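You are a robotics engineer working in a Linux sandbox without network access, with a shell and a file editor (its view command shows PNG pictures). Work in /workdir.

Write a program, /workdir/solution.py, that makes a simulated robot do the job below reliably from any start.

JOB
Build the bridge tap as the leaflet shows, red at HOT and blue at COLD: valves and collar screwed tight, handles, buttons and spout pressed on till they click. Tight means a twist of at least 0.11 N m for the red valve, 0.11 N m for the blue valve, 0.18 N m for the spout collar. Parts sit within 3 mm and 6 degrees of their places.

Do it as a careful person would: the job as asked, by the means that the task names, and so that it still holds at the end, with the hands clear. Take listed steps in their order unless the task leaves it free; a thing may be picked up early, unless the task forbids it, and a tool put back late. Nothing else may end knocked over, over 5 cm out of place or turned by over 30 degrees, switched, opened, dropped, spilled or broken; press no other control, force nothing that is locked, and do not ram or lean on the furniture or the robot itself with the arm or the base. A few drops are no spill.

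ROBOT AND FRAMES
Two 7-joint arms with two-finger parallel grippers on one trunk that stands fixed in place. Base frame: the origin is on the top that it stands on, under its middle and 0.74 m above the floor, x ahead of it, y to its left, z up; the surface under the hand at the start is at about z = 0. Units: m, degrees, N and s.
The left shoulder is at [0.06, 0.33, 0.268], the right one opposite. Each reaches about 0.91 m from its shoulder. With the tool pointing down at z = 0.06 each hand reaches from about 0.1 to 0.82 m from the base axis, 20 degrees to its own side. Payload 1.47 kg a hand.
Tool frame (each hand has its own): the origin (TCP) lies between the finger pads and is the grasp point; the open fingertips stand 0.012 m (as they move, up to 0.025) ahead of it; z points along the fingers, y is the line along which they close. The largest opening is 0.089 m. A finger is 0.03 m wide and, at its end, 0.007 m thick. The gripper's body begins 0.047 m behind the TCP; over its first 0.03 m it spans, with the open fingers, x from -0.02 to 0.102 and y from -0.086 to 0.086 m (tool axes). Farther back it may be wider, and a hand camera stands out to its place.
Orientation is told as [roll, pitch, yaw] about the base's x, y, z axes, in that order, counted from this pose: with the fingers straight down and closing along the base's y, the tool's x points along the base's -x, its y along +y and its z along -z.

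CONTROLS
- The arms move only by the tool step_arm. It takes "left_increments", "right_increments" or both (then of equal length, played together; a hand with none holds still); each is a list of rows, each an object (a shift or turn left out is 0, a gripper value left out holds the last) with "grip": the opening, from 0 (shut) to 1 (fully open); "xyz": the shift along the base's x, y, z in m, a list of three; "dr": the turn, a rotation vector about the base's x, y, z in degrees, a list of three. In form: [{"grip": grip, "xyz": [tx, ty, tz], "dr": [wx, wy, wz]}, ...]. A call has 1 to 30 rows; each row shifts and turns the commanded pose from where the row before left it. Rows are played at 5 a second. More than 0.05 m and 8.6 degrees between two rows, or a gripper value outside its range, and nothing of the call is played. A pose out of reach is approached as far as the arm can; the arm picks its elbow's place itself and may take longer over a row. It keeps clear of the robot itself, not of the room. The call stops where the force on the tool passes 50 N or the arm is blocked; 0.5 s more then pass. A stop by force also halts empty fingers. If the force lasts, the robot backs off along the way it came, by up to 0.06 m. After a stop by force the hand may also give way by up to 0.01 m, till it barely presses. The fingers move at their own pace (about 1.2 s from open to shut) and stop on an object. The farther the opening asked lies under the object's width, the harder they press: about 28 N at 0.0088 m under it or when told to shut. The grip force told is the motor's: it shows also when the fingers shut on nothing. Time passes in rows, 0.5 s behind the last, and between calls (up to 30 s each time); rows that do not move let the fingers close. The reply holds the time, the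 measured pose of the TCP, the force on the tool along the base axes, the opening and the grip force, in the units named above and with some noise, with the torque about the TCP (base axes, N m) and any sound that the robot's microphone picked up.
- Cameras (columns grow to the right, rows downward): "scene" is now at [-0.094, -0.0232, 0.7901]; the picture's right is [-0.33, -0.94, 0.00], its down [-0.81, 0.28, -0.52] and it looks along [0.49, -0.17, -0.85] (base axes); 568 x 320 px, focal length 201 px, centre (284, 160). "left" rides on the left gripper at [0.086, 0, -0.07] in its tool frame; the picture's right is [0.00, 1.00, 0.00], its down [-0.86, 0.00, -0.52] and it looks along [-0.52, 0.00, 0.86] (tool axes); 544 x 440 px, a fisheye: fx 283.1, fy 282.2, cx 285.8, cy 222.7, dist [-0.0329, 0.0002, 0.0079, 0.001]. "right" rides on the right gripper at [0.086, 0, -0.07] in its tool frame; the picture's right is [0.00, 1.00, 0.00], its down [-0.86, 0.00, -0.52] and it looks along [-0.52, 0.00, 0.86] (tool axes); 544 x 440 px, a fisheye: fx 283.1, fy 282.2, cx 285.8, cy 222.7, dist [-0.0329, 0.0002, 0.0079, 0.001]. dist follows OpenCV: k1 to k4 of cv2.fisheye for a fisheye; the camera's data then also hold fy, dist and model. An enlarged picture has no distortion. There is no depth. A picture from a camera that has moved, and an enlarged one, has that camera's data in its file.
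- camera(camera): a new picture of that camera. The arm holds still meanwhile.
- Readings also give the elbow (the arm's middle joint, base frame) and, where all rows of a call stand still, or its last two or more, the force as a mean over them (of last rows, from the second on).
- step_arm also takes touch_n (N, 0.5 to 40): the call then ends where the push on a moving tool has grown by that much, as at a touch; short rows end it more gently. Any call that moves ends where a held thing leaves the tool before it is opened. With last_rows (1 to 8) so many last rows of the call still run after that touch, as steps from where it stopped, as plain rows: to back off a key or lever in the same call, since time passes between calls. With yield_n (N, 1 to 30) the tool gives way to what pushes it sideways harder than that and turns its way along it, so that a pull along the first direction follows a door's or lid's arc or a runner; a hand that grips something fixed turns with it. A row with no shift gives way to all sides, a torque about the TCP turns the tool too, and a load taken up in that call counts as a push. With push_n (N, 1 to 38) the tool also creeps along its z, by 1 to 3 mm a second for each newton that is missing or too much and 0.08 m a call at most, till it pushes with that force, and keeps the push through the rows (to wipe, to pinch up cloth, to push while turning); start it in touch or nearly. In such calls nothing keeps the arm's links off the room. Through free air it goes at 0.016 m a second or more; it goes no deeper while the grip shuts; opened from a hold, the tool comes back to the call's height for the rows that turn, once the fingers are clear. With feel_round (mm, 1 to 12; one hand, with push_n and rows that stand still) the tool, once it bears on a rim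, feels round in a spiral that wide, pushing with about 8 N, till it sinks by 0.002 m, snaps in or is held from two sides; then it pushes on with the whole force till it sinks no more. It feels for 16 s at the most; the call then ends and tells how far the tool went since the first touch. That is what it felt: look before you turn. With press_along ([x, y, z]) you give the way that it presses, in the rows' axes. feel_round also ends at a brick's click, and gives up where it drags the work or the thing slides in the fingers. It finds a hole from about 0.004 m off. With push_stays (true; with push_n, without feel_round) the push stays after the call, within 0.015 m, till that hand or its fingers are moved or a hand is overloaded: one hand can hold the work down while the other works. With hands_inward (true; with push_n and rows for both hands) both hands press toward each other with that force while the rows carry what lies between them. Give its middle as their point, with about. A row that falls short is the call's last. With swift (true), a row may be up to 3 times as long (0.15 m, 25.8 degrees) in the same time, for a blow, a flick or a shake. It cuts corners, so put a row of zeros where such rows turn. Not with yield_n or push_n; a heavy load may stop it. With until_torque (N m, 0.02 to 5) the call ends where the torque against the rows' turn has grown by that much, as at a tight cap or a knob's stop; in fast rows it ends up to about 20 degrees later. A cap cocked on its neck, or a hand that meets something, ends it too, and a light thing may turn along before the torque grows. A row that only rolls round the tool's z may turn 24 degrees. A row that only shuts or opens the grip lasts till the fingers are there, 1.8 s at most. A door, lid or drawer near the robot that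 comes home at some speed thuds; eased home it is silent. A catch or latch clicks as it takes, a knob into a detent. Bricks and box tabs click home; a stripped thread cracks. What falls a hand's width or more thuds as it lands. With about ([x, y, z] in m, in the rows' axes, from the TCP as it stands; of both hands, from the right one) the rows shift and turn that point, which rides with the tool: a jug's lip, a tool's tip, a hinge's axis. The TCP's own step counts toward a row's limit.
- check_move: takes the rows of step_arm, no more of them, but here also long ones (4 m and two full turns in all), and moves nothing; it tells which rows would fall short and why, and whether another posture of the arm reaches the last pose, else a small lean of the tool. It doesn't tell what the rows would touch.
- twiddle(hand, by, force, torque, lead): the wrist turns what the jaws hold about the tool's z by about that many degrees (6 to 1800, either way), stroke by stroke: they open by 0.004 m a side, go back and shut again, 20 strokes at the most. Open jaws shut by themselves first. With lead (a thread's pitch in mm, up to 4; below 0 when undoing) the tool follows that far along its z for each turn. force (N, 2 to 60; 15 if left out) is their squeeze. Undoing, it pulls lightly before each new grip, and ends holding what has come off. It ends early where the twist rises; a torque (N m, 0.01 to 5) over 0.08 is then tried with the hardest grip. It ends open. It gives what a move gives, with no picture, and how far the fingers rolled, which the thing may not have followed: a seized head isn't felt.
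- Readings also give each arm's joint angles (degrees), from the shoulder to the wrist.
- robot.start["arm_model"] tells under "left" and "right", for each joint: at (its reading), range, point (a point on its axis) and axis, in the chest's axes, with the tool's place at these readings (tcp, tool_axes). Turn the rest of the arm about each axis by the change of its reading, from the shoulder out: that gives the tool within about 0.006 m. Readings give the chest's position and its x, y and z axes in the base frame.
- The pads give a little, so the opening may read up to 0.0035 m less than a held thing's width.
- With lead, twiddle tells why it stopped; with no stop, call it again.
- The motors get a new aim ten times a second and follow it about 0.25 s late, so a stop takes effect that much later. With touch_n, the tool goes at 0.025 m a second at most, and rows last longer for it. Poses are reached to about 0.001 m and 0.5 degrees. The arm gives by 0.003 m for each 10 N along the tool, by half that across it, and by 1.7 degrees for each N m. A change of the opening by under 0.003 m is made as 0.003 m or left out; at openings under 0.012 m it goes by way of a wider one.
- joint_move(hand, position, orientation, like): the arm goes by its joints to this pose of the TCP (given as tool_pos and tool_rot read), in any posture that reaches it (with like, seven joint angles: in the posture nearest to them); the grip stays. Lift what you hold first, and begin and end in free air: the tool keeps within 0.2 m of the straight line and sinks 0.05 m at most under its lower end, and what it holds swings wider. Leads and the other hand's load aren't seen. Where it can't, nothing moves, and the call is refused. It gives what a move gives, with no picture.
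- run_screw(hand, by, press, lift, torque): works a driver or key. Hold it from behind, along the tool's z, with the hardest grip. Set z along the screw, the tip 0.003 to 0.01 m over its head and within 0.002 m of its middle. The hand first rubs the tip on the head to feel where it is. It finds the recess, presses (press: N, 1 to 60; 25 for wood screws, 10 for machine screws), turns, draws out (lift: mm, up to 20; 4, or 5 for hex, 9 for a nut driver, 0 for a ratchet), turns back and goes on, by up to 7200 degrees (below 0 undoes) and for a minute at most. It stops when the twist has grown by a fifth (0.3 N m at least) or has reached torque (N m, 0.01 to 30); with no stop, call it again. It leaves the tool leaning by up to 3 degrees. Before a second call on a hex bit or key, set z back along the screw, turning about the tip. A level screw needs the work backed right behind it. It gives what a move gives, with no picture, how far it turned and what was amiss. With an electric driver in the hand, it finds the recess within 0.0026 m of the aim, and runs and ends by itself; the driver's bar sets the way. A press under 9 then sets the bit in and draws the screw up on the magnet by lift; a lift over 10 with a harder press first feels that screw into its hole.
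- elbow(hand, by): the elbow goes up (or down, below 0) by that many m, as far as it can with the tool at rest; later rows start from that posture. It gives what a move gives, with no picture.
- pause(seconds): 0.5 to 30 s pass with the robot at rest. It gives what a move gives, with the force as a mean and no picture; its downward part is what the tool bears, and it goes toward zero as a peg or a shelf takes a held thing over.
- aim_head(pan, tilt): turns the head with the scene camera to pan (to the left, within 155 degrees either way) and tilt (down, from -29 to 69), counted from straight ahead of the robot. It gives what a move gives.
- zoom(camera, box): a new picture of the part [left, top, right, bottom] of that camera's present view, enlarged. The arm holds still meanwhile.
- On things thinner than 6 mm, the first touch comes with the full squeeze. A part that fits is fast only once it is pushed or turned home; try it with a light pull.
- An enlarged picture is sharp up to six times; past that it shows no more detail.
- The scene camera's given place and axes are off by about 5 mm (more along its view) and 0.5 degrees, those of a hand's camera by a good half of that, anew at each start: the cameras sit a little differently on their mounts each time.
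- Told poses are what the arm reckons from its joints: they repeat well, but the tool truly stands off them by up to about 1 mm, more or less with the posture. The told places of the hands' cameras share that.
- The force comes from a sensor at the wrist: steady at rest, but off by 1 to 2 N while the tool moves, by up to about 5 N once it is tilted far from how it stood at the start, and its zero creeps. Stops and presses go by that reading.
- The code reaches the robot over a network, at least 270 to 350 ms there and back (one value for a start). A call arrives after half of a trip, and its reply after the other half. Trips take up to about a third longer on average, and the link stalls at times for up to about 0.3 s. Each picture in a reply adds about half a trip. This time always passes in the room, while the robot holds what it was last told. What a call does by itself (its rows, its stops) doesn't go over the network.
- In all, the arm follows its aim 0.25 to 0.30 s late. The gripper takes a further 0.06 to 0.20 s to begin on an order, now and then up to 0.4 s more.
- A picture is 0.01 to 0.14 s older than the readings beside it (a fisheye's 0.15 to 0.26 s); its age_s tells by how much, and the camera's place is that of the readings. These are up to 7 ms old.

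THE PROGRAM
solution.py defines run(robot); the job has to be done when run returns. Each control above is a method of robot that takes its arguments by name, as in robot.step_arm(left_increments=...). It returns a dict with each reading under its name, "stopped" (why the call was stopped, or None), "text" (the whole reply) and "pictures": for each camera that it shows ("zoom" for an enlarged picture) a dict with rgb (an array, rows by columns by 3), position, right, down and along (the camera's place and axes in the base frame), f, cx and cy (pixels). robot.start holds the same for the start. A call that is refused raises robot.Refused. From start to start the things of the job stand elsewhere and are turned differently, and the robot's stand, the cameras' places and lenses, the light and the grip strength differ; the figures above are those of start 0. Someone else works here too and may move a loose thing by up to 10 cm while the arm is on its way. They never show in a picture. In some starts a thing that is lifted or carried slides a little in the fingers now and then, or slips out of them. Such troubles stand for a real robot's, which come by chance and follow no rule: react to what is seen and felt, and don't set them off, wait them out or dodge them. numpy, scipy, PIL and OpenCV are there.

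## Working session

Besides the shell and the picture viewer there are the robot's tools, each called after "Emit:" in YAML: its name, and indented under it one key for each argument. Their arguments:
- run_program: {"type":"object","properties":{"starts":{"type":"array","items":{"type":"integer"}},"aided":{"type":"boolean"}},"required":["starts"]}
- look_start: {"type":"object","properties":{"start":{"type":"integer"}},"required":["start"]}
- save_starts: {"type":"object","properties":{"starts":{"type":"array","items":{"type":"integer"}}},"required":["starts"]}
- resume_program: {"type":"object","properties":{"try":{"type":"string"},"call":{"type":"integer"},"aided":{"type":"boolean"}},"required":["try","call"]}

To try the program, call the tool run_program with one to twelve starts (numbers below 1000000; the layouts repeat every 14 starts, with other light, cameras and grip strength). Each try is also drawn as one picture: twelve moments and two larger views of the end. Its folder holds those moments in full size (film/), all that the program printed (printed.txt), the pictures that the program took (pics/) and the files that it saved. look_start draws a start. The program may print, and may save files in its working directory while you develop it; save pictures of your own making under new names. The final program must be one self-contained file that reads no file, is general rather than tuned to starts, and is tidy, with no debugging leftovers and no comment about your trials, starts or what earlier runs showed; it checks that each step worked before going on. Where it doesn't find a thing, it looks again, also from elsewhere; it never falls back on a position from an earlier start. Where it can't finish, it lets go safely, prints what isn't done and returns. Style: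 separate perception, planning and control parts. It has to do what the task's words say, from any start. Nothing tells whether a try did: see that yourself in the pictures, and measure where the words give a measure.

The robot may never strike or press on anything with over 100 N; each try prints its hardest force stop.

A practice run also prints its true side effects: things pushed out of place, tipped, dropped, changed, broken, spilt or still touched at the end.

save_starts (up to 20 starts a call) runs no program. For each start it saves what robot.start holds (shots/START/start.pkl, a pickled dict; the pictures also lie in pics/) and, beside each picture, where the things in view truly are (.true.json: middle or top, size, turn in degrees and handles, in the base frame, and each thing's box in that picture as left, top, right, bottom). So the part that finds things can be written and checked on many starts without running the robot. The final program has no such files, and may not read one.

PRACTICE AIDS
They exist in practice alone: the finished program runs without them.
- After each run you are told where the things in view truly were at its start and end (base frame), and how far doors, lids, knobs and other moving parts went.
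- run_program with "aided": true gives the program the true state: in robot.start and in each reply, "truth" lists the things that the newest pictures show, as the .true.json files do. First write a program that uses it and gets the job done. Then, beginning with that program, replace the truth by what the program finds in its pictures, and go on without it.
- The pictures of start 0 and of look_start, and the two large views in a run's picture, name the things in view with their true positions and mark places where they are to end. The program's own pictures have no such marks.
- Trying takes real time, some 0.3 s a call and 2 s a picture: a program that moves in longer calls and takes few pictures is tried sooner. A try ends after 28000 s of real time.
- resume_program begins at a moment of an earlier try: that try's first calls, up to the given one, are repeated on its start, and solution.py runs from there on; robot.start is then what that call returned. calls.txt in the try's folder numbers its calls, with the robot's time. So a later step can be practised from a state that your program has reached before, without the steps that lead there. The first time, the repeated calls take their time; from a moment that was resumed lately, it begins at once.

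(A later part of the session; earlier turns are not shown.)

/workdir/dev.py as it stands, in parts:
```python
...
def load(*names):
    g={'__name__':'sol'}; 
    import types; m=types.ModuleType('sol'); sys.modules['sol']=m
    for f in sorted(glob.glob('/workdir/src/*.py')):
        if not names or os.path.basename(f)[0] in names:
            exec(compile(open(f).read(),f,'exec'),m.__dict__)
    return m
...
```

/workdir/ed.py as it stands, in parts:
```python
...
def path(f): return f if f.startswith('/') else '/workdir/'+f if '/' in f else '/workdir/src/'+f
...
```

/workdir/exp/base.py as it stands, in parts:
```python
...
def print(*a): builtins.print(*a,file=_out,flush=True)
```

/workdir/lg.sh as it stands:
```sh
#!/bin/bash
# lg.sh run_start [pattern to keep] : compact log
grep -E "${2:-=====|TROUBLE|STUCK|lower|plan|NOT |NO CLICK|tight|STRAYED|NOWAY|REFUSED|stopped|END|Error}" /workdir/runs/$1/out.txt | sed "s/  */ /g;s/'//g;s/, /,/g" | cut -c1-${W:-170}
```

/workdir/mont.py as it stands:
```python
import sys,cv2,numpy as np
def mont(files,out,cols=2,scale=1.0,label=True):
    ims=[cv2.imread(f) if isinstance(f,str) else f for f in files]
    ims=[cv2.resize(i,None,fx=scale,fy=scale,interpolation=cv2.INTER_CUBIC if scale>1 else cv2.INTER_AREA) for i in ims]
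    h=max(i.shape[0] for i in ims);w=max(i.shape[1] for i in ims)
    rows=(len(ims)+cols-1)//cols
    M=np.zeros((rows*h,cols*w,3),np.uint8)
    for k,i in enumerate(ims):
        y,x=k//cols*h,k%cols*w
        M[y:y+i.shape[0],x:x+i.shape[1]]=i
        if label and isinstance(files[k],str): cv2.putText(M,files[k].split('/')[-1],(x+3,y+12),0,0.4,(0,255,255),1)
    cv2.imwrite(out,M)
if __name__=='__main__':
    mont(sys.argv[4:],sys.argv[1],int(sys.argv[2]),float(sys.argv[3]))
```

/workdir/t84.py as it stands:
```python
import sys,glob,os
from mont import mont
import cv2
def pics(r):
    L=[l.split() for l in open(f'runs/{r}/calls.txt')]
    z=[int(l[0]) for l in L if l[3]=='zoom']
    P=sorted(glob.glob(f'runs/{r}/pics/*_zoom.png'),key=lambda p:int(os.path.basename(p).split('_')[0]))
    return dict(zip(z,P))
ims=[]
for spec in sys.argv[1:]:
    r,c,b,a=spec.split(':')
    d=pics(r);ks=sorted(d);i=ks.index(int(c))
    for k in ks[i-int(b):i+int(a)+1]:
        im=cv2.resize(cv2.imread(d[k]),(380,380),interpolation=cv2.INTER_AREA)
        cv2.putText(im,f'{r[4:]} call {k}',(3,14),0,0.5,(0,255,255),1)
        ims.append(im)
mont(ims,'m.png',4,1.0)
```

View /workdir/m.png

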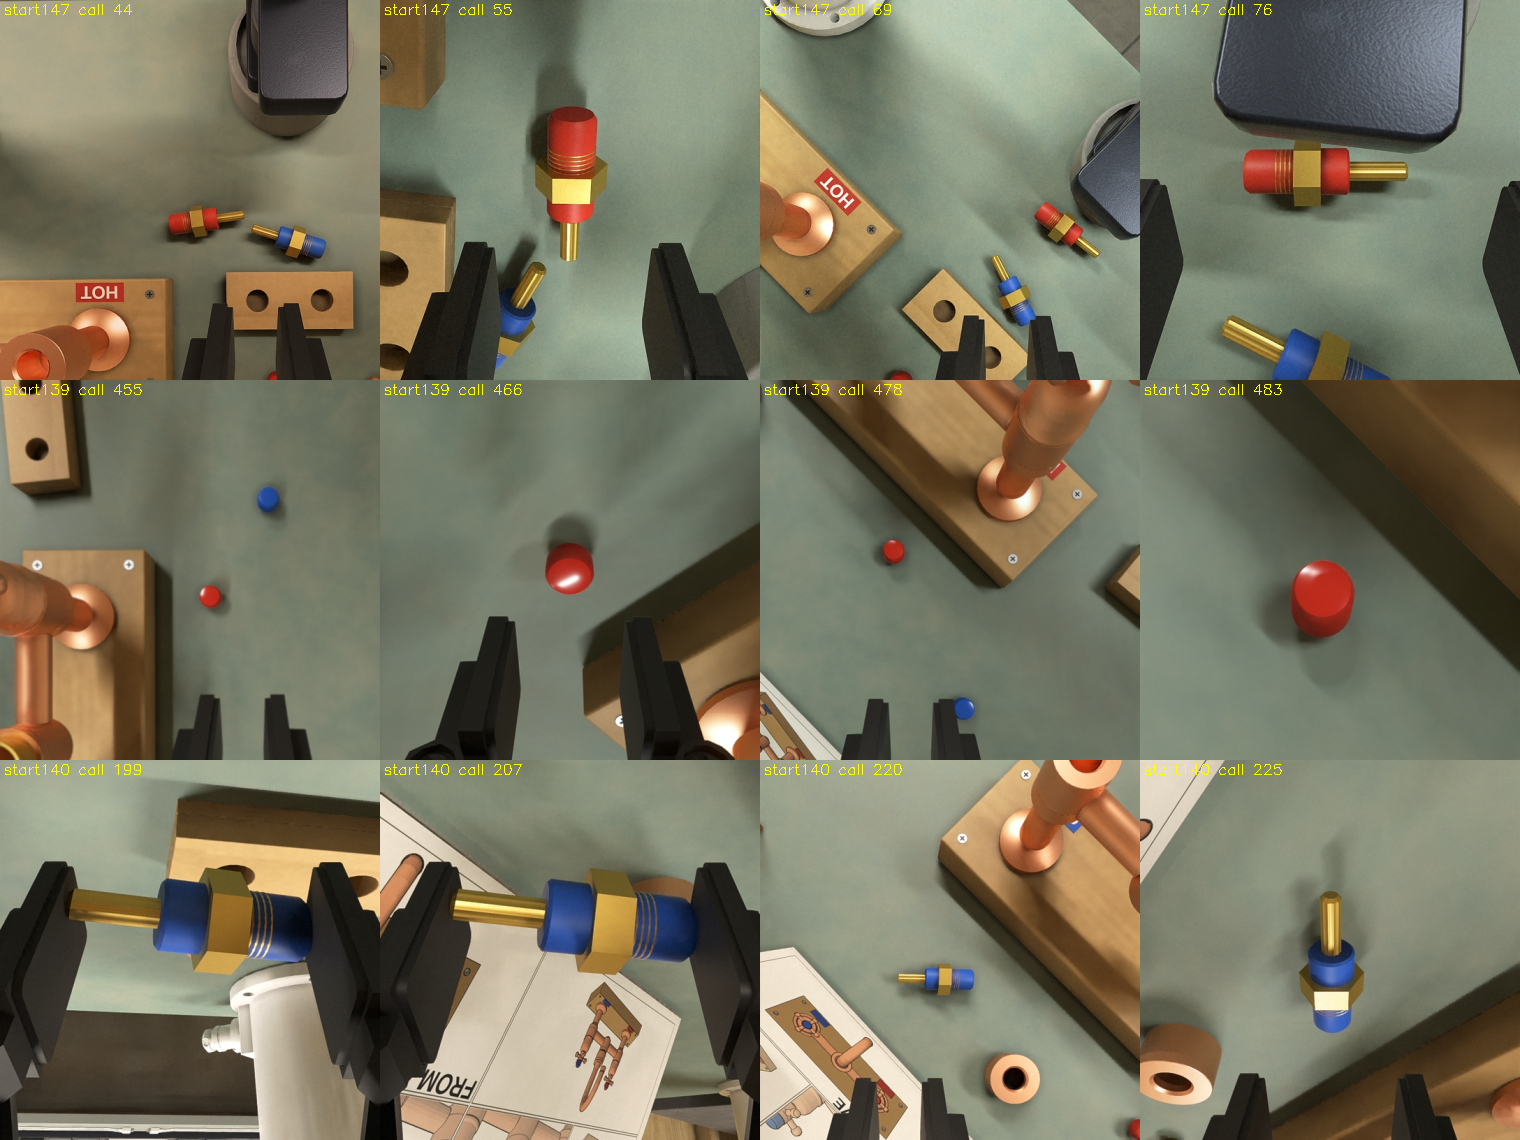

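```bash
cd /workdir && cat > t85.py <<'E'
import json,cv2,numpy as np,glob,os
def pics(r):
    L=[l.split() for l in open(f'runs/{r}/calls.txt')]
    z=[int(l[0]) for l in L if l[3]=='zoom']
    P=sorted(glob.glob(f'runs/{r}/pics/*_zoom.png'),key=lambda p:int(os.path.basename(p).split('_')[0]))
    return dict(zip(z,P))
for r,c,col,h in (('065_start147',55,'r',0.01),('065_start139',466,'r',0.008),('065_start140',225,'b',0.01)):
    d=pics(r);ks=sorted(d);i=ks.index(c)
    for k in ks[i-1:i+4]:
        im=cv2.imread(d[k]).astype(float);J=json.load(open(d[k][:-4]+'.json'))
        b,g,rr=im[...,0],im[...,1],im[...,2]
        m=(rr>2.8*g)&(rr>2.8*b)&(rr>70) if col=='r' else (b>2*rr)&(b>1.4*g)&(b>50)
        m=cv2.morphologyEx(m.astype('uint8'),cv2.MORPH_CLOSE,np.ones((25,25)))
        n,lab,st,cen=cv2.connectedComponentsWithStats(m)
        out=[]
        for j in range(1,n):
            if st[j,4]<300: continue
            u,v=cen[j];ray=np.array(J['along'])+np.array(J['right'])*(u-J['cx'])/J['f']+np.array(J['down'])*(v-J['cy'])/J['f']
            p=np.array(J['position']);q=p+ray*(h-p[2])/ray[2];out.append(q[:2].round(3).tolist())
        print(r,k,out)
E
python3 t85.py; python3 t84.py 065_start140:225:1:2
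```

```text
065_start147 44 [[0.127, -0.084], [0.191, -0.168], [0.258, -0.229]]
065_start147 55 [[0.129, -0.091], [0.125, -0.059]]
065_start147 69 [[0.193, -0.169], [0.073, -0.008]]
065_start147 76 [[0.074, 0.006], [0.078, -0.022]]
065_start147 81 [[0.09, -0.02], [0.089, 0.012]]
065_start139 455 [[0.33, -0.145]]
065_start139 466 [[0.329, -0.14]]
065_start139 478 [[0.327, -0.196]]
065_start139 483 [[0.327, -0.196]]
065_start139 489 [[0.328, -0.196]]
065_start140 220 [[0.483, -0.251], [0.452, -0.251], [0.587, -0.213]]
065_start140 225 [[0.476, -0.25], [0.439, -0.25]]
065_start140 238 [[0.368, -0.388]]
065_start140 242 [[0.592, -0.204], [0.533, -0.306], [0.567, -0.307]]
065_start140 248 [[0.555, -0.303], [0.523, -0.303]]
```

View /workdir/m.png

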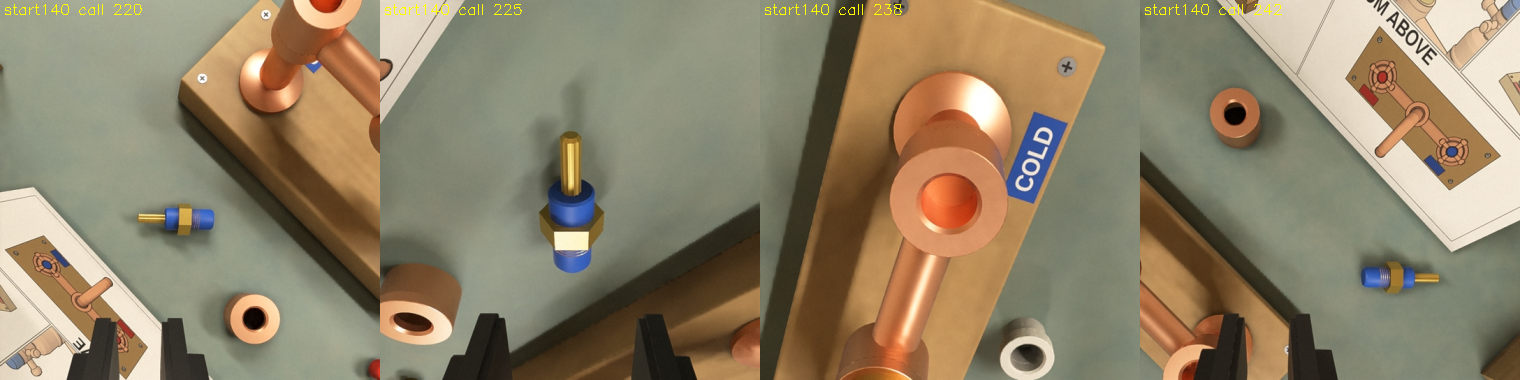

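```bash
cd /workdir && cat exp/board.py; cat exp/r.py; cat t79.py; cat mk.sh; for s in 0 1 5; do echo "== $s"; W=150 ./lg.sh 066_start$s "=====|TROUBLE|NOT THERE|BOARD|RESULT|PUT|Setback|recons" | head -70; done
```

```text
# ---- practice harness: parts are let go low over the tap's base, and must be found and taken off again ----
def _run(robot):
    crew = Crew(robot); crew.survey(); porter = Porter(crew); w = crew.world; _D['world'] = w
    rng = np.random.default_rng(int(abs(crew.hands[0].tool[0, 3]) * 1e4))
    def fetch(st, goal_fn):
        seen = None
        for _ in range(4):
            thing, seen = seen or crew.locate(st.kind, 0, 8), None
            hand, tr, direct = st.choose(thing, (False,))
            if hand is None: porter.dislodge(thing); continue
            crew.send(hand, tr.posture, tr.gap); seen = porter.found_again(hand, thing)
            if seen and porter.as_planned(hand, seen, thing, tr):
                porter.pick(hand, seen, tr); return hand, tr
        raise Trouble('not picked')
    for k in BOARD:
        seat = SEATS[k]; kind = seat.kind; _D['seat'] = seat; porter = Porter(crew); st = Step(porter, seat); _log('=====', seat.name); _D['troubles'] = 0
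        try:
            hand, tr = fetch(st, None)
            spots = [apply(w.tap.place, np.array([rng.choice([-1, 1]) * rng.uniform(0.022, 0.036), rng.uniform(-0.06, 0.06), 0])) for _ in range(8)]
            tilt = rng.choice([0, 0, 90])
            for lift in (0.004, 0.012, 0.025, 0.045):
                try:
                    goals = pose(UP * (0.0295 + lift)) @ poses_at(kind.shape, spots, [spin((0, 1, 0), t) for t in (tilt, 0, 45)])
                    goals = goals[[Obstacles(blocks_of(w.fixed)).clearance(cover_of(kind.shape, T)).min() > -0.004 for T in goals]]
                    goal = porter.carry(hand, goals, HOVER, tr.gap, (0,)); break
                except (NoWay, ValueError, IndexError): goal = None
            if goal is None: raise Trouble('no spot')
            hand.glide(goal @ inverse(hand.load.place), 0.005, touch_n=3); at = hand.held.middle
            hand.let_go(tr.gap); crew.park(hand); _log('INJECT board', _mm(at), lift)
            w.fallen.add(kind); crew.wonder_about(at)
            th = crew.locate(kind, 0, 4); x = apply(inverse(w.tap.place), th.middle)[0]
            if th.middle[2] > 0.03 and abs(x) > 0.012:
                for share in (1, 0.8, 0.6):
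                    shift = -x * share * w.tap.place[:3, 0]
                    try: hand, chain = crew.visit(next(ways_to_shift(th, [shift], 1))[1], 0, th)
                    except NoWay: continue
                    hand.sweep(*chain[:3], shift); crew.park(hand); _log('INJECT pushed under'); break
            if th.middle[2] < 0.03: _log('SETUP fell off'); continue
            w.loose = [t for t in w.loose if t.kind is not kind]; crew.wonder_about(at)
        except Trouble as e:
            _log('SETUP', e); porter.recover(); continue
        for attempt in range(2):
            try:
                if kind.count > 1:
                    for _ in range(2): crew.inspect(at)
                    w.loose = [t for t in w.loose if t.kind is not kind or apart(t.middle, at) < 0.06] ; 
                hand, tr = fetch(st, None); porter.put_down(hand, tr.goals, tr.gap); _log('OFF THE BOARD', kind.name); break
            except Trouble as e: porter.recover()
        else: _log('GIVE UP', kind.name)
    for h in crew.hands: crew.park(h)
def _true(kind, near):
    return min((t for t in _D['link'].readings.get('truth', []) if t['name'] == kind.name), key=lambda t: apart(t['centre'], near), default=None)
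@_wrap(Crew, 'verify')
def _(old, c, thing):
    got = old(c, thing); t = _true(thing.kind, thing.middle)
    if thing.kind in c.world.fallen:
        _log(' LOCATED', got and 'tilt %.0f' % angle(got.place[:3, 2], UP), 'truth', t and (_mm(t['centre']), _mm(np.array(t['centre']) - (got or thing).middle), t.get('tilt')))
    return got
BOARD=(8,9,6,0,7)
from rp import *
r=Run(sys.argv[1]); ims=[]
for i in map(int,sys.argv[2:]):
    e=r.event('reconsider',i); w=world(e['world']); th=thing(e['thing']); v=r.view(i)
    ims.append(draw(S,v,[th.screen],[t.screen for t in w.fixed],gamma=0.8)); w.learn_ground(v)
    w.loose=[o for o in w.loose if o.kind is not th.kind or not S.overlap(o,th)]
    ev=S.Evidence(v,w.table,w.things)
    print(i,'share seen %.2f'%S.share_seen(v,th,w.things),S.rate(ev,th),S.rate(ev,S.snapped(ev,th)))
montage(ims,3,size=420)
#!/bin/bash
cd /workdir; cat src/*.py "$@" > solution.py; python3 -m pyflakes solution.py 2>/dev/null | grep -v "redefinition of unused '_'"; python3 -c "compile(open('solution.py').read(),'s','exec')"
== 0
 84.4 ===== nylon bush
 199.9 reconsider [25,26] nylon bush tilt 0 -> (tilt 0,[354.7 -270.4 42.0],1.50) 5.7s
 373.9 reconsider [46,47] nylon bush tilt 0 -> (tilt 0,[334.2 -285.3 42.0],1.50) 4.9s
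 427.9 reconsider [48] nylon bush tilt 0 -> (tilt 0,[335.1 -281.0 42.0],1.50) 0.4s
 488.9 reconsider [50,51] nylon bush tilt 0 -> (tilt 0,[334.8 -245.0 42.0],1.50) 5.6s
 504.8 reconsider [52] nylon bush tilt 0 -> (tilt 0,[335.2 -243.7 42.0],1.50) 0.4s
 533.6 OFF THE BOARD nylon bush
 533.6 ===== spout collar
 641.0 reconsider [64,65,66] spout collar tilt 90 -> (tilt 90,[587.7 -282.0 20.9],1.50) 8.1s
 641.0 ===== red index button at HOT
 751.2 reconsider [72,73] red index button tilt 90 -> (tilt 90,[288.6 -307.6 38.7],1.50) 7.4s
 834.1 reconsider [76,77,78] red index button tilt 88 -> (tilt 90,[293.2 -272.0 38.7],1.50) 7.0s
 877.2 reconsider [79] red index button tilt 90 -> (tilt 90,[295.1 -271.1 38.7],1.50) 0.5s
 936.0 reconsider [81,82] red index button tilt 0 -> (tilt 48,[320.6 -248.6 38.2],1.50) 1.2s
 974.8 reconsider [83] red index button tilt 48 -> (tilt 48,[320.3 -251.0 38.2],1.50) 0.5s
1005.4 OFF THE BOARD red index button
1005.4 ===== red valve at HOT
1172.0 NOT THERE
1266.4 NOT THERE
1333.0 NOT THERE
1376.0 NOT THERE
1376.0 TROUBLE not picked [_run,fetch] call 589
1504.3 NOT THERE
1560.6 NOT THERE
1651.7 NOT THERE
1691.3 NOT THERE
1691.3 TROUBLE not picked [_run,fetch] call 690
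1702.9 ===== blue index button at COLD
1806.9 reconsider [150,151,152] blue index button tilt 0 -> (tilt 0,[329.8 -338.4 37.3],1.50) 5.6s
1885.0 reconsider [155,156,157] blue index button tilt 0 -> (tilt 48,[339.8 -309.7 38.2],1.50) 1.5s
1934.1 reconsider [158] blue index button tilt 48 -> (tilt 48,[340.2 -309.1 38.2],1.50) 0.4s
1976.6 reconsider [160,161] blue index button tilt 0 -> (tilt 0,[361.6 -294.8 37.3],1.50) 6.4s
1976.6 TROUBLE the blue index button cannot be reached [_run,fetch,dislodge] call 819
2048.5 reconsider [163,164] blue index button tilt 0 -> (tilt 0,[361.3 -297.3 37.3],1.50) 1.2s
2089.0 reconsider [165] blue index button tilt 0 -> (tilt 0,[362.5 -294.5 37.3],1.50) 0.4s
2133.4 reconsider [167,168,169] blue index button tilt 0 -> (tilt 0,[365.2 -281.7 37.3],1.50) 10.0s
2213.2 OFF THE BOARD blue index button
== 1
 71.5 ===== nylon bush
 206.4 TROUBLE the nylon bush was not found [_run,locate] call 106
 220.6 ===== spout collar
 337.6 reconsider [37,38] spout collar tilt 0 -> (tilt 0,[247.6 -2.8 42.1],1.50) 5.6s
 433.4 reconsider [41,42,43] spout collar tilt 0 -> (tilt 0,[227.8 -6.9 42.1],1.50) 8.5s
 471.5 reconsider [44] spout collar tilt 0 -> (tilt 0,[226.2 -7.3 42.1],1.50) 0.4s
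 521.2 reconsider [46,47] spout collar tilt 0 -> (tilt 0,[194.1 -7.2 42.1],1.50) 5.8s
 546.9 TROUBLE the left hand met something [_run,fetch,pick,creep] call 236
 596.9 reconsider [50,51] spout collar tilt 0 -> (tilt 0,[194.3 -7.3 42.1],1.50) 6.0s
 621.4 TROUBLE the left hand met something [_run,fetch,pick,creep] call 265
 627.9 ===== red index button at HOT
 754.2 reconsider [58,59] red index button tilt 47 -> (tilt 48,[264.8 -104.0 38.2],1.50) 6.0s
 845.7 reconsider [62,63,64] red index button tilt 48 -> (tilt 0,[260.5 -106.4 37.3],1.50) 10.0s
 869.3 reconsider [65] red index button tilt 0 -> (tilt 0,[259.5 -106.3 37.3],1.50) 0.5s
 899.3 OFF THE BOARD red index button
 899.3 ===== red valve at HOT
1078.1 NOT THERE
1117.0 NOT THERE
1157.8 NOT THERE
1204.1 NOT THERE
1204.1 TROUBLE not picked [_run,fetch] call 475
1253.0 NOT THERE
1296.6 NOT THERE
1340.5 NOT THERE
1384.6 NOT THERE
1384.6 TROUBLE not picked [_run,fetch] call 517
1401.0 ===== blue index button at COLD
1517.6 reconsider [95,96] blue index button tilt 87 -> (tilt 90,[263.6 -65.8 38.7],1.50) 6.5s
1606.1 reconsider [99,100] blue index button tilt 87 -> None 0.1s
1704.1 reconsider [108,109] blue index button tilt 90 -> (tilt 90,[255.7 -64.0 38.7],1.50) 6.5s
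1771.2 OFF THE BOARD blue index button
== 5
 54.3 ===== nylon bush
 166.0 reconsider [20,21] nylon bush tilt 0 -> (tilt 0,[205.8 -93.9 42.0],1.50) 5.8s
 265.1 reconsider [24,25] nylon bush tilt 0 -> (tilt 0,[223.4 -101.4 42.0],1.50) 5.5s
 302.0 reconsider [26] nylon bush tilt 0 -> None 0.4s
 302.0 NOT THERE
 345.2 reconsider [29,30,31] nylon bush tilt 0 -> (tilt 0,[223.1 -100.7 42.0],1.50) 6.1s
 383.5 reconsider [32] nylon bush tilt 0 -> (tilt 0,[222.9 -100.7 42.0],1.50) 0.4s
 429.9 reconsider [34,35] nylon bush tilt 0 -> (tilt 0,[205.4 -88.4 42.0],1.50) 6.3s
 449.8 reconsider [36] nylon bush tilt 0 -> (tilt 0,[205.7 -89.0 42.0],1.50) 0.5s
 483.5 OFF THE BOARD nylon bush
 483.5 ===== spout collar
 585.5 reconsider [44,45,46] spout collar tilt 0 -> (tilt 0,[241.2 -179.6 42.1],1.50) 8.0s
 637.8 reconsider [49,50,51] spout collar tilt 0 -> (tilt 0,[241.5 -179.9 42.1],1.50) 8.5s
 689.4 reconsider [52] spout collar tilt 0 -> (tilt 0,[242.7 -180.3 42.1],1.50) 0.4s
 732.8 reconsider [54,55,56] spout collar tilt 0 -> (tilt 0,[268.8 -177.7 42.1],1.50) 8.7s
 750.9 reconsider [57] spout collar tilt 0 -> (tilt 0,[268.3 -178.0 42.1],1.50) 0.3s
 781.7 OFF THE BOARD spout collar
 781.7 ===== red index button at HOT
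 876.4 reconsider [65,66] red index button tilt 87 -> (tilt 90,[263.9 -179.3 38.7],1.50) 7.0s
 946.5 reconsider [69,70,71] red index button tilt 91 -> (tilt 90,[263.1 -178.9 38.7],1.50) 10.7s
 996.4 reconsider [72] red index button tilt 90 -> (tilt 90,[263.4 -179.1 38.7],1.50) 0.2s
1025.0 OFF THE BOARD red index button
1025.0 ===== red valve at HOT
1334.1 OFF THE BOARD red valve
1334.1 ===== blue index button at COLD
1456.4 TROUBLE the blue index button was not found [_run,locate] call 629
```

```bash
cd /workdir && cat src/d_zworld.py; cat src/d_zfind.py
```

```text
def share_seen(view, thing, others):
    """How much of the side that a thing turns to a view is in sight."""
    points, _, areas = shown(view, *thing.screen, 7)
    index = unhidden(view, apply(thing.place, points), [other.screen for other in others if other is not thing])
    return areas[index].sum() / max(areas.sum(), 1e-9)


def overlap(a, b):
    """Whether two things cannot both be where they are thought to be."""
    return any(one.kind.shape.holds(apply(inverse(one.place) @ two.place, two.kind.shape.skin[0][::7]), 0).mean() > 0.2
               for one, two in ((a, b), (b, a)) if one.kind is not two.kind.bed)


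def in_fingers(view, thing, tool):
    """A part moved to where a view shows it between the fingers, and the share of its edges that agree.

    It has most likely kept its pose, but it may have slid and swung about the pads, and rolled a little.
    The smaller it is, the less its size in the picture tells of how far away it is.
    """
    kind, shape, (x, y, z), guesses = thing.kind, thing.kind.shape, tool[:3, :3].T, []
    pads = pose(apply(tool, (0, 0, fingertip(kind.holds[0].width) - 0.01)))
    sight, rolls = unit(pads[:3, 3] - view.eye), (0, -6, 6, -12, 12) if kind is HANDLE else (0,)
    slides = np.array(list(itertools.product(range(-6, 7), range(-8, 9), range(-1, 2)))) * (0.0015, 0.0015, 0.06)
    motions = nudged(pads, np.c_[slides[:, :2] @ (x, z), np.outer(slides[:, 2], y)]) @ inverse(pads)
    shifts = (np.cross(y, sight) * 0.002, y * 0.0005, sight * min(2.5 * shape.radius ** 2, 0.002))

    def fitted(T):
        turns = [y * 3, x * (2 if kind is HANDLE else 0.7), z * 0.7] + [T[:3, 2] * 10] * (kind.period == 60)
        for reaches in ((0.002, 0.0012), (0.0012, 0.0008, 0.0005)):
            trace = Trace(view, shape, T)
            T, share = fit([trace], *freed(T, shifts, turns, apply(inverse(T), pads[:3, 3])), reaches)
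        step = difference(T @ pose(shape.middle), thing.place @ pose(shape.middle))
        unlikely = (0.003 * min(np.degrees(np.linalg.norm(step[3:])), 25) + 3 * min(np.linalg.norm(step[:3]), 0.012)
                    + 0.3 / shape.radius * min(abs(step[:3] @ sight), 0.003))
        return trace.support(T, 0.0004).mean() + 0.3 * share - unlikely if len(trace) else 0.0, share, T

    for swing, roll in itertools.product(range(-60, 61, 10), rolls):
        T = nudged(pads, np.r_[0, 0, 0, np.radians(swing * y + roll * x)]) @ inverse(pads) @ thing.place
        trace, unlikely = Trace(view, shape, T, most=120), 0.003 * min(np.hypot(swing, roll), 25)
        if len(trace) >= 20:
            support = trace.support(motions @ T, 0.0006).mean(1) - np.linalg.norm(slides * (6, 6, 0.1), axis=1)
            guesses.append((support.max() - unlikely, motions[support.argmax()] @ T))
    starts = [thing.place] + [T for _, T in sorted(guesses, key=lambda guess: -guess[0])[:4]]
    best = max(map(fitted, starts), key=lambda found: found[0])
    off = (best[2] @ pose(shape.middle))[:3, 3] - thing.middle
    deeper = [fitted(shifted(best[2], sight * depth)) for depth in (-0.0025, 0.0025, -off @ sight)]
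    _, share, T = max([best, *deeper], key=lambda found: found[0])
    return Thing(kind, T), share


class World:
    """What is known of the table and of the things on it.

    loose holds the blocks and the parts that lie about, mounted the parts on the tap by their seats,
    unsure a part that may be on its seat, and fallen the kinds that may not be standing as they were set out.
    """

    def __init__(self, feet):
        self.feet, self.votes, self.table = feet, 0, None
        self.tap, self.leaflet, self.hot = None, None, 0
        self.loose, self.mounted, self.unsure, self.fallen = [], {}, [], set()

    @property
    def built(self):
        return [self.tap, *self.mounted.values()] if self.tap else []

    @property
    def fixed(self):
        return self.built + ([self.leaflet] if self.leaflet else [])

    @property
    def things(self):
        return self.fixed + self.loose

    def blocks(self, without=None):
        likely = self.unsure + [thing for thing in self.loose if thing.trust > 0.3 or thing.kind is SPOUT]
        return self.table.blocks() + blocks_of(thing for thing in self.fixed + likely if thing is not without)

    def needed(self, kind):
        """How many things of a kind are not on the tap yet."""
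        return kind.count - sum(seat.kind is kind for seat in self.mounted)

    def known(self, kind):
        """The loose things of a kind, the most trusted first."""
        return sorted((thing for thing in self.loose if thing.kind is kind), key=lambda thing: -thing.trust)

    def missing(self):
        return [kind for kind in BLOCKS + PARTS if len(self.known(kind)) < self.needed(kind)]

    def upset(self, thing):
        """Whether a thing may be resting in a way that one view cannot tell from another."""
        return thing.kind in self.fallen and bool(thing.kind.falls)

    def forget(self, thing):
        self.loose = [other for other in self.loose if other is not thing]

    def underfoot(self, points):
        """Where something small would come to lie below these points: on the table or on the tap's base."""
        return points * (1, 1, 0) + UP * floor_under(points, BUSH, False, self.built)[:, None]

    def seat_pose(self, seat, height):
        """The pose of a part on its seat, turned as on the leaflet, with its foot at a height."""
        return self.tap.place @ pose((0, seat.side * self.hot * PILLAR_SPACING, height), spin(UP, 180))

    def learn_ground(self, view):
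        """Tells a view the tone of the table; false if it shows too little of it."""
        cells = self.table.cells(np.clip(view.eye[2] / 30, 0.005, 0.02))
        cells = cells[view.sees(view.project(cells))]
        cells = cells[::1 + len(cells) // 1000]
        cells = cells[unhidden(view, cells, [thing.screen for thing in self.things])]
        if len(cells) >= 15:
            view.ground = view.commonest_tone(view.project(cells))
        return view.ground is not None

    def learn_table(self, view):
        """Takes in what a wide view shows of how far the table goes."""
        self.votes = self.votes + table_votes(view)
        self.table = find_table(self.votes, self.feet)

    def find_fixtures(self, views):
        """Looks for the tap and the leaflet in several views at once."""
        evidences, found = [Evidence(view, self.table) for view in views], []

        def merit(thing):
            ratings = [rate(evidence, thing) for evidence in evidences]
            return sum(rating.merit for rating in ratings if rating.seen > 0.3 and rating.edges > 0.35)

        for kind, slacks in ((TAP, (0.012,)), (LEAFLET, (0.04, 0.012))):
            guesses = sightings(evidences, kind, kind.rests, self.table, [])[:4]
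            things = [refined(views, sharpened(evidences, guess), found, slacks) for _, guess in guesses]
            best = max(things, key=merit, default=None)
            if best is None or merit(best) <= 0:
                return
            found.append(best)
            for evidence in evidences:
                evidence.add(best)
        self.tap, self.leaflet = found
        self.read_labels(views)

    def read_labels(self, views):
        self.tap.place, self.hot = labelled(views, self.tap)

    def evidence_of(self, view):
        """What a view shows besides the fixed things. A valve that has fallen may be propped against the leaflet."""
        evidence = Evidence(view, self.table, [self.leaflet])
        for kind in self.fallen:
            if kind.bed is VALVE_BLOCK and self.needed(kind):
                evidence.reveal(kind)
        for thing in self.built:
            evidence.add(thing)
        return evidence

    def update(self, view):
        """Takes in what a view shows of the loose things; gives those that it bears out."""
        if not self.learn_ground(view):
            return []
        evidence, kept, guesses = self.evidence_of(view), [], []
        for thing in self.loose:
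            seen = share_seen(view, thing, self.things)
            if seen > 0.75:
                guesses.append(thing)
            elif seen < 0.3 or not 0 < rate(evidence, thing).colour < 0.3:
                kept.append(thing)
        for thing in kept:
            if thing.trust > 1 or thing.kind in BLOCKS:
                evidence.add(thing)
        won = []
        for kinds in (BLOCKS, PARTS):
            found = [(np.inf, thing) for thing in guesses if thing.kind in kinds]
            for kind in (kind for kind in kinds if self.needed(kind)):
                rests = kind.rests + ((kind.falls or kind.leans) if kind in self.fallen else ())
                found += sightings([evidence], kind, rests, self.table, evidence.things)
            won += winners(evidence, found)
        for kind in (kind for kind in PARTS if kind in self.fallen and kind.falls):
            if sum(thing.kind is kind for thing in evidence.things) < kind.count:
                won += strays(evidence, kind, self.table)
        won = [new for new in won if not any(old.trust > new.trust and overlap(old, new) for old in kept)]
        faint = [old for old in guesses if old.trust > 0.6 and rate(evidence, old).news > 0.25]
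        kept += [Thing(old.kind, old.place, old.trust - 0.6) for old in faint]
        self.loose = won + [old for old in kept if not any(overlap(old, new) for new in won)]
        return won

    def reconsider(self, views, thing):
        """Puts in the place of a thing that may have fallen what close views make of it; gives that, or None.

        It takes views from several sides to tell how the thing rests: a single one only tells where.
        """
        self.loose = [other for other in self.loose if other.kind is not thing.kind or not overlap(other, thing)]
        evidences, new = [Evidence(view, self.table, self.things) for view in views if self.learn_ground(view)], None
        if len(views) > 1 and evidences:
            new = examined(evidences, thing)
        elif evidences:
            new = snapped(evidences[0], thing)
            new = Thing(new.kind, new.place, thing.trust) if rate(evidences[0], new).fair else None
        self.loose += [new] if new else []
        return new

    def align(self, view, seat, screens=()):
        """Moves the tap, and what is on it, to where a close view of a seat shows it.

        Gives by how much higher it seems in this view, and the share of its edges that agree.
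        """
        frame, screens = self.seat_pose(seat, seat.mouth), [thing.screen for thing in self.things] + list(screens)
        traces = [Trace(view, *thing.screen, screens, frame, 400 if thing is self.tap else 150) for thing in self.built]
        traces = [trace for trace in traces if len(trace)]
        count, fits = sum(map(len, traces)), []
        if count < 25:
            return 0.0, 0.0
        for height in (-2, 0, 2):
            steps = np.array(list(itertools.product(range(-5, 6), range(-5, 6), [height], [0], [0], [0]))) * MM
            T = best_supported(traces, nudged(frame, steps), 0.0006, 10 * np.linalg.norm(steps, axis=1) * count)
            for reaches in ((0.002, 0.0012, 0.0008), (0.0008, 0.0005), (0.0005, 0.0004)):
                T, share = fit(traces, *freed(T, np.diag((0.004, 0.004, 0.0015)), np.diag((0.2, 0.2, 0.07))), reaches)
            sharp = sum(trace.support(T, 0.0002).sum() for trace in traces) / count
            fits.append((sharp - 10 * np.linalg.norm((T - frame)[:3, 3]), share, T))
        _, share, T = max(fits, key=lambda found: found[0])
        if share <= 0.4:
            return 0.0, share
        pivot, step = pose(frame[:3, 3]), difference(T, frame)
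        motion = nudged(pivot, step * (1, 1, 0, 0, 0, 1)) @ inverse(pivot)
        for thing in self.built:
            thing.place = motion @ thing.place
        return step[2], share

    def on_seat(self, view, seat, rise):
        """The part as a close view shows it on its seat, upright or askew; None if it is not seen there."""
        leans = [np.radians(lean) * level(way) for lean in (9, 18, 27) for way in range(0, 360, 30)]
        thing, support = self.best_on_seat(view, seat, rise, [np.zeros(3)])
        bare = self.bareness(view, seat, rise)
        if max(support, bare) < 0.5:
            askew, better = self.best_on_seat(view, seat, rise, leans)
            if better > max(support + 0.1, 0.42):
                thing, support = askew, better
        return thing if support > np.clip(bare, 0.3, 0.55) else None

    def bareness(self, view, seat, rise):
        """How well a view bears out the edges of the tap that a part on its seat would hide."""
        screens = [(thing.kind.shape, raised(thing.place, rise)) for thing in self.built]
        place, support = self.seat_pose(seat, seat.rest + rise), []
        for screen in screens:
            trace = Trace(view, *screen, screens, place, most=2000)
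            trace.keep(seat.kind.shape.hides(trace.points, apply(inverse(place), view.eye)))
            support += list(trace.support(place, 0.0006)) if len(trace) else []
        return np.mean(support) if len(support) >= 10 else 0.0

    def best_on_seat(self, view, seat, rise, leans):
        """The pose on a seat, near one of these leans, that a view bears out best, and how well it does."""
        shape, period, screens = seat.kind.shape, seat.kind.period, [thing.screen for thing in self.built]
        mouth, best = self.seat_pose(seat, seat.mouth + rise), (0.0, self.seat_pose(seat, seat.rest))
        turns = range(0, period, 15) if period < 360 else range(-45, 46, 15)
        slides = np.arange(-3, 4) * MM
        twists = np.radians(np.arange(-6, 7, 6 if period < 360 else 2) if period else [0])
        depths = np.arange(seat.mouth - seat.home, -0.004, -0.006)
        sways = np.radians(np.linspace(-2, 2, 5) if seat.kind is SPOUT and len(leans) == 1 else [0])
        steps = np.array(list(itertools.product([0], [0], slides, sways, sways, twists)))
        for lean, turn, depth in itertools.product(leans, turns or [0], depths):
            T = nudged(mouth, np.r_[0, 0, 0, lean]) @ pose(-UP * depth, spin(UP, turn))
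            trace = Trace(view, shape, T, screens, most=150)
            if len(trace) >= 10:
                poses = T @ nudged(np.eye(4), steps)
                support = trace.support(poses, 0.0006).mean(1)
                best = max(best, (support.max(), poses[support.argmax()]), key=lambda found: found[0])
        T, slack = best[1], 1 if len(leans) == 1 else 4
        for _ in range(2):
            trace = Trace(view, shape, T, screens)
            place = freed(T, np.diag((0.0003 * slack, 0.0003 * slack, 0.002)),
                          [(slack, 0, 0), (0, slack, 0)] + [UP * 3] * (period > 0))
            T = fit([trace], *place, (0.0015, 0.001, 0.0006))[0]
        return Thing(seat.kind, raised(T, -rise)), float(trace.support(T, 0.0006).mean()) if len(trace) else 0.0


def grown(mask, pixels):
    return cv2.dilate(mask, np.ones((2 * int(pixels + 0.5) + 1,) * 2, np.uint8)) > 0
< truncated lines 274-344 >
...rs, and the areas that they present to it."""
    points, normals, colours, area = shape.skin
    points, eye = points[::stride], apply(inverse(T), view.eye)
    nearness = np.linalg.norm(eye - shape.middle) / np.linalg.norm(eye - points, axis=1)
    areas = (unit(eye - points) * normals[::stride]).sum(1) * nearness ** 2 * area * stride
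    index = np.flatnonzero(areas > 0)
    index = index[~shape.hides(points[index], eye)]
    return points[index], colours[::stride][index], areas[index]


def spacing_of(kind):
    """How closely the table is searched for a kind of thing."""
    return float(np.clip(kind.shape.radius / 12, 0.004, 0.02))


def sharpened(evidences, thing):
    """A thing slid and turned a little, to where it explains most."""
    shape, T = thing.kind.shape, thing.place
    pivot, swings = pose(shape.middle), (0, -1, 1, -2, 2) if abs(T[2, 2]) < 0.7 or thing.kind.period else (0,)
    steps = np.array(list(itertools.product(range(-2, 3), range(-2, 3), [0], [0], [0], swings)), float)
    steps[:, 5] *= 1.5 / shape.radius
    for size in (0.7, 0.35, 0.18):
        poses, gains = nudged(T @ pivot, steps * size * spacing_of(thing.kind)) @ inverse(pivot), 0
        for evidence in evidences:
            points, colours, areas = shown(evidence.view, shape, T, 1)
            gains = gains + evidence.gain(apply(poses, points), colours) @ areas
        T = poses[gains.argmax()]
    return Thing(thing.kind, T)


def holes_for(kind, things):
    """The places where a thing of a kind can stand in one of these things."""
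    holes = [apply(thing.place @ turned(UP, turn), thing.kind.hole)
             for thing in things if thing.kind is kind.bed for turn in (0, 180)]
    return np.reshape(holes, (-1, 3))


def rest_poses(kind, tilt, roll, pitch):
    """The poses, about a pitch apart round the vertical, in which a thing rests so on the table at the origin."""
    rest = spin((0, 1, 0), tilt) @ spin(UP, roll)
    rest = settled(kind.shape, pose(-rest @ kind.shape.middle * (tilt != 0), rest), 0)
    period = 360 if tilt % 180 else kind.period
    return [turned(UP, yaw) @ rest for yaw in np.linspace(0, period, max(1, round(period / pitch)), endpoint=False)]


def sightings(evidences, kind, rests, table, bases):
    """Rough poses at which a thing of a kind would explain much, each with the area that it would."""
    points, normals, colours, area = kind.shape.skin
    spacing, found = spacing_of(kind), []
    grid = table.cells(spacing)
    for tilt, roll in rests:
        poses = rest_poses(kind, tilt, roll, np.degrees(1.3 * spacing / kind.shape.radius) + 5)
        rest, cells = poses[0], grid + UP * floor_under(grid, kind, False, bases)[:, None]
        if kind.bed and tilt == 0:
            cells = np.vstack([holes_for(kind, bases), cells[:0 if kind is SPOUT else None]])
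        middles = cells + UP * apply(rest, kind.shape.middle)[2]
        cells = cells[np.any([evidence.near(middles, kind) for evidence in evidences], axis=0)]
        some = np.flatnonzero(normals @ rest[2, :3] > -0.4)[::9]
        gains, whole = np.zeros((2, len(poses), len(cells)))
        for evidence in evidences:
            sight = np.float32(unit(evidence.view.eye - cells) * area * 9)
            for k, T in enumerate(poses):
                facing = np.maximum(sight @ np.float32(T[:3, :3] @ normals[some].T), 0)
                gains[k] += (evidence.gain(apply(T, points[some]), colours[some], cells) * facing).sum(1)
                whole[k] = np.maximum(whole[k], facing.sum(1))
        gains[gains < (0.1 if usual(Thing(kind, rest)) else 0.3) * whole] = 0
        for _ in range(8):
            if gains.max(initial=0) > 0:
                k, cell = np.unravel_index(gains.argmax(), gains.shape)
                found.append((gains[k, cell], Thing(kind, shifted(poses[k], cells[cell]))))
                gains[:, np.linalg.norm(cells - cells[cell], axis=1) < min(0.6 * kind.shape.radius, 0.05)] = 0
    return sorted(found, key=lambda sighting: -sighting[0])


def resting(thing, T, floor):
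    """The place function for a thing that rests at a height and may slide, turn and rock."""
    kind, axis = thing.kind, T[:3, 2]
    lying = abs(axis[2]) < 0.94
    turns = [UP * np.degrees(0.003 / kind.shape.radius)] if lying or kind.period else []
    if lying and kind is not SPOUT:
        turns += [unit(np.cross(UP, axis)) * 4] + [axis * 15] * (kind.period > 0)
    elif kind.bed and not lying:
        turns += [(1.5, 0, 0), (0, 1.5, 0)]
    place, count = freed(T, np.eye(3)[:2] * 0.003, turns, kind.shape.middle)
    return (lambda numbers: settled(kind.shape, place(numbers), floor)), count


def refined(views, thing, others, slacks=()):
    """A thing moved from a rough pose to where its edges are in the views, after a search as wide as each slack."""
    shape, T, screens = thing.kind.shape, thing.place, [other.screen for other in others]
    lower_end = apply(T, [UP * thing.kind.height * (T[2, 2] < -0.3)])
    floor = floor_under(lower_end, thing.kind, T[2, 2] > 0.94, others)[0]
    for slack in slacks:
        offsets = np.linspace(-slack, slack, 11)
        steps = np.array(list(itertools.product(offsets, offsets, [0], [0], [0], offsets / shape.radius)))
        T = best_supported([Trace(view, shape, T, screens, most=100) for view in views], nudged(T, steps), slack / 8)
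    for reaches in ((0.004, 0.003, 0.002), (0.002, 0.0012, 0.0008)):
        traces = [Trace(view, shape, T, screens, most=150) for view in views]
        T = fit(traces, *resting(thing, T, floor), reaches)[0]
    return Thing(thing.kind, T)


def propped(thing, others):
    """Whether a thing can stay as it is: the spout stands only in a hole of its block."""
    misses = np.linalg.norm(holes_for(thing.kind, others) - thing.place[:3, 3], axis=1)
    return thing.kind is not SPOUT or thing.place[2, 2] < 0.7 or misses.min(initial=1) < 0.01


@dataclass
class Rating:
    """How a view bears out a thing.

    seen is the share of it in sight, colour and edges tell how well these agree, clear is the share
    of its surroundings that is accounted for, and news the share of it that nothing else explains.
    """
    seen: float = 0.0
    colour: float = 0.0
    edges: float = 0.0
    clear: float = 0.0
    news: float = 0.0
    area: float = 0.0

    @property
    def fair(self):
        return self.seen > 0.4 and self.edges > 0.38 and (self.colour > 0.5 or self.colour > 0.35 and self.edges > 0.55)

    @property
    def good(self):
        return self.fair and self.news > 0.12

    @property
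    def sure(self):
        return self.good and self.seen > 0.85 and self.clear > 0.75 and self.edges > 0.45

    @property
    def merit(self):
        return self.news * self.area * self.edges ** 2 * self.clear


def rate(evidence, thing):
    view, screens = evidence.view, [other.screen for other in evidence.things]
    points, colours, areas = shown(view, *thing.screen, 3)
    index, trace = unhidden(view, apply(thing.place, points), screens), Trace(view, *thing.screen, screens, most=150)
    if len(index) == 0 or len(trace) < 10 or not propped(thing, evidence.things):
        return Rating()
    points, colours, weights = apply(thing.place, points[index]), colours[index], areas[index]
    likeness = view.read(view.likeness, view.project(points))[np.arange(len(index)), colours]
    rim, normals = trace.drawn(thing.place)
    halo = np.vstack([rim + normals * side * 0.003 * trace.scale for side in (-1, 1)])
    mask = silhouette(view, *thing.screen)
    inside = [view.read(mask, halo + off * 0.002 * trace.scale) for off in np.vstack([np.eye(2), -np.eye(2)])]
    halo = halo[~np.any(inside, axis=0) & view.read(evidence.open, halo)]
    return Rating(weights.sum() / areas.sum(), weights @ likeness / weights.sum(),
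                  trace.support(thing.place, 0.0006).mean(),
                  np.mean(view.read(evidence.explained, halo) > 0.25) if len(halo) else 1.0,
                  weights @ evidence.gain(points, colours) / weights.sum(), weights.sum())


def usual(thing):
    """Whether a thing rests as it was set out, and not as it may after a fall."""
    return any(abs(angle(thing.place[:3, 2], UP) - tilt) < 20 for tilt, _ in thing.kind.rests)


def winners(evidence, guesses):
    """Lets rough guesses compete for the unexplained pixels; gives those that hold."""
    queue, won = [(0.8 * gain, thing, None) for gain, thing in guesses], []
    while queue:
        _, thing, rivals = queue.pop(max(range(len(queue)), key=lambda k: queue[k][0]))
        if rivals is None:
            points, colours, areas = shown(evidence.view, *thing.screen, 7)
            if evidence.gain(apply(thing.place, points), colours) @ areas <= 0.1 * areas.sum():
                continue
            roughs = [sharpened([evidence], thing)] + ([thing] if thing.trust > 0 else [])
            thing = max((refined([evidence.view], rough, evidence.things) for rough in roughs),
                        key=lambda option: rate(evidence, option).merit)
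        rating = rate(evidence, thing)
        if rating.good and rivals == len(won):
            thing.trust = rating.sure + rating.seen * rating.edges * rating.clear
            evidence.add(thing)
            won.append(thing)
        elif rating.good:
            queue.append((rating.merit * (1 if usual(thing) else 0.7), thing, len(won)))
    return won


def slid(evidence, thing, slack):
    """A thing slid level, by up to a slack, to where it explains most in a view; and the area that it explains."""
    offsets = np.linspace(-slack, slack, 17)
    shifts = np.array(list(itertools.product(offsets, offsets, [0])))
    points, colours, areas = shown(evidence.view, *thing.screen, 3)
    gains = evidence.gain(apply(thing.place, points), colours, shifts) @ areas
    return Thing(thing.kind, shifted(thing.place, shifts[gains.argmax()])), gains.max()


def snapped(evidence, thing):
    """A thing slid level and turned a little about the vertical, till it lies on the edges in a view."""
    shape, T, screens = thing.kind.shape, thing.place, [other.screen for other in evidence.things]
    slides, twists = range(-7, 8), np.arange(-2, 3) / shape.radius
    steps = np.array(list(itertools.product(slides, slides, [0], [0], [0], twists)))
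    trace, pivot = Trace(evidence.view, shape, T, screens, most=100), pose(shape.middle)
    T = best_supported([trace], nudged(T @ pivot, steps * MM) @ inverse(pivot), 0.0007,
                       0.01 * len(trace) * np.linalg.norm(steps[:, :2], axis=1))
    for reaches in ((0.002, 0.0012), (0.0012, 0.0008, 0.0005)):
        place = freed(T, np.eye(3)[:2] * 0.002, [UP * np.degrees(0.0008 / shape.radius)], shape.middle)
        T = fit([Trace(evidence.view, shape, T, screens)], *place, reaches)[0]
    return Thing(thing.kind, T)


def likely_poses(evidences, guess, rests):
    """The ways in which a thing may rest so near where it is thought to; each as a list of how each view has it."""
    kind, near = guess.kind, guess.middle
    if kind is SPOUT and usual(guess):
        yield [refined([evidence.view], guess, evidence.things, (0.004,)) for evidence in evidences]
    foot = near * (1, 1, 0) + UP * floor_under(near[None], kind, False, evidences[0].things)
    for tilt, roll in rests:
        things = [Thing(kind, shifted(T, foot - apply(T, kind.shape.middle) * (1, 1, 0)))
                  for T in rest_poses(kind, tilt, roll, 10)]
        found = [[slid(evidence, thing, 0.01 + kind.shape.radius / 8) for evidence in evidences] for thing in things]
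        gains = np.array([sum(gain for _, gain in row) for row in found])
        peaks = np.flatnonzero((gains >= np.roll(gains, 1)) & (gains >= np.roll(gains, -1)))
        for k in peaks[np.argsort(-gains[peaks])][:3]:
            yield [snapped(evidence, thing) for evidence, (thing, _) in zip(evidences, found[k])]


def best_pose(evidences, guess, rests):
    """Of the likely poses the one that the views bear out best: its merit, how each view has it, and their ratings."""
    options = [(things, [rate(*pair) for pair in zip(evidences, things)])
               for things in likely_poses(evidences, guess, rests)]
    return max(((sum(rating.merit for rating in ratings), things, ratings) for things, ratings in options),
               key=lambda option: option[0])


def examined(evidences, thing):
    """A thing that may have fallen, as it rests by views from several sides; or None if they do not bear it out."""
    kind = thing.kind
    merit, things, ratings = best_pose(evidences, thing, kind.rests + kind.falls)
    if kind.leans and (len(evidences) > 1 or not ratings[0].good):
        propped_up = best_pose(evidences, thing, kind.leans)
        if propped_up[0] > 1.2 * merit:
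            _, things, ratings = propped_up
    good = [(evidence.view.eye, one) for evidence, one, rating in zip(evidences, things, ratings) if rating.fair]
    if not good:
        return None
    middle = np.mean([one.middle for _, one in good], axis=0)
    across = np.array([np.eye(3) - np.outer(*[unit(one.middle - eye)] * 2) for eye, one in good])
    crossing = np.linalg.solve(across.sum(0) + 0.01 * np.eye(3),
                               sum(A @ (one.middle - middle) for A, (_, one) in zip(across, good)))
    best = things[np.argmax([rating.merit for rating in ratings])]
    return Thing(thing.kind, shifted(best.place, middle + crossing * (abs(crossing[2]) > 0.004) - best.middle), 1.5)


def strays(evidence, kind, table):
    """A fallen thing of a kind, found by its edges where its colour is left unexplained; as a list of one or none."""
    tried = []
    for _, guess in sightings([evidence], kind, kind.rests + kind.falls, table, evidence.things):
        if len(tried) < 4 and all(apart(guess.middle, point) > 0.01 for point in tried):
            tried.append(guess.middle)
            thing = examined([evidence], guess)
            if thing and rate(evidence, thing).good:
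                thing.trust = 0.7
                evidence.add(thing)
                return [thing]
    return []


def labelled(views, tap):
    """The tap's pose with its labels on the -x side, and the sign of y at HOT; 0 if they cannot be read."""
    spots = np.array(list(itertools.product(np.linspace(-7, 7, 6), np.linspace(-18, 18, 12), [0]))) * MM
    readings = []
    for T, hot in itertools.product((tap.place, tap.place @ turned(UP, 180)), (1, -1)):
        score = 0.0
        for view, (side, colour) in itertools.product(views, ((hot, "red"), (-hot, "blue"))):
            points = apply(T, spots + LABEL * (1, side, 1))
            pixels = view.project(points[unhidden(view, points, [tap.screen])])
            score += view.read(view.likeness, pixels)[:, COLOURS.index(colour)].sum() / len(spots)
        readings.append((score, T, hot))
    second, best = sorted(readings, key=lambda reading: reading[0])[-2:]
    return best[1], best[2] * (best[0] > 0.25 + 2 * second[0])
```

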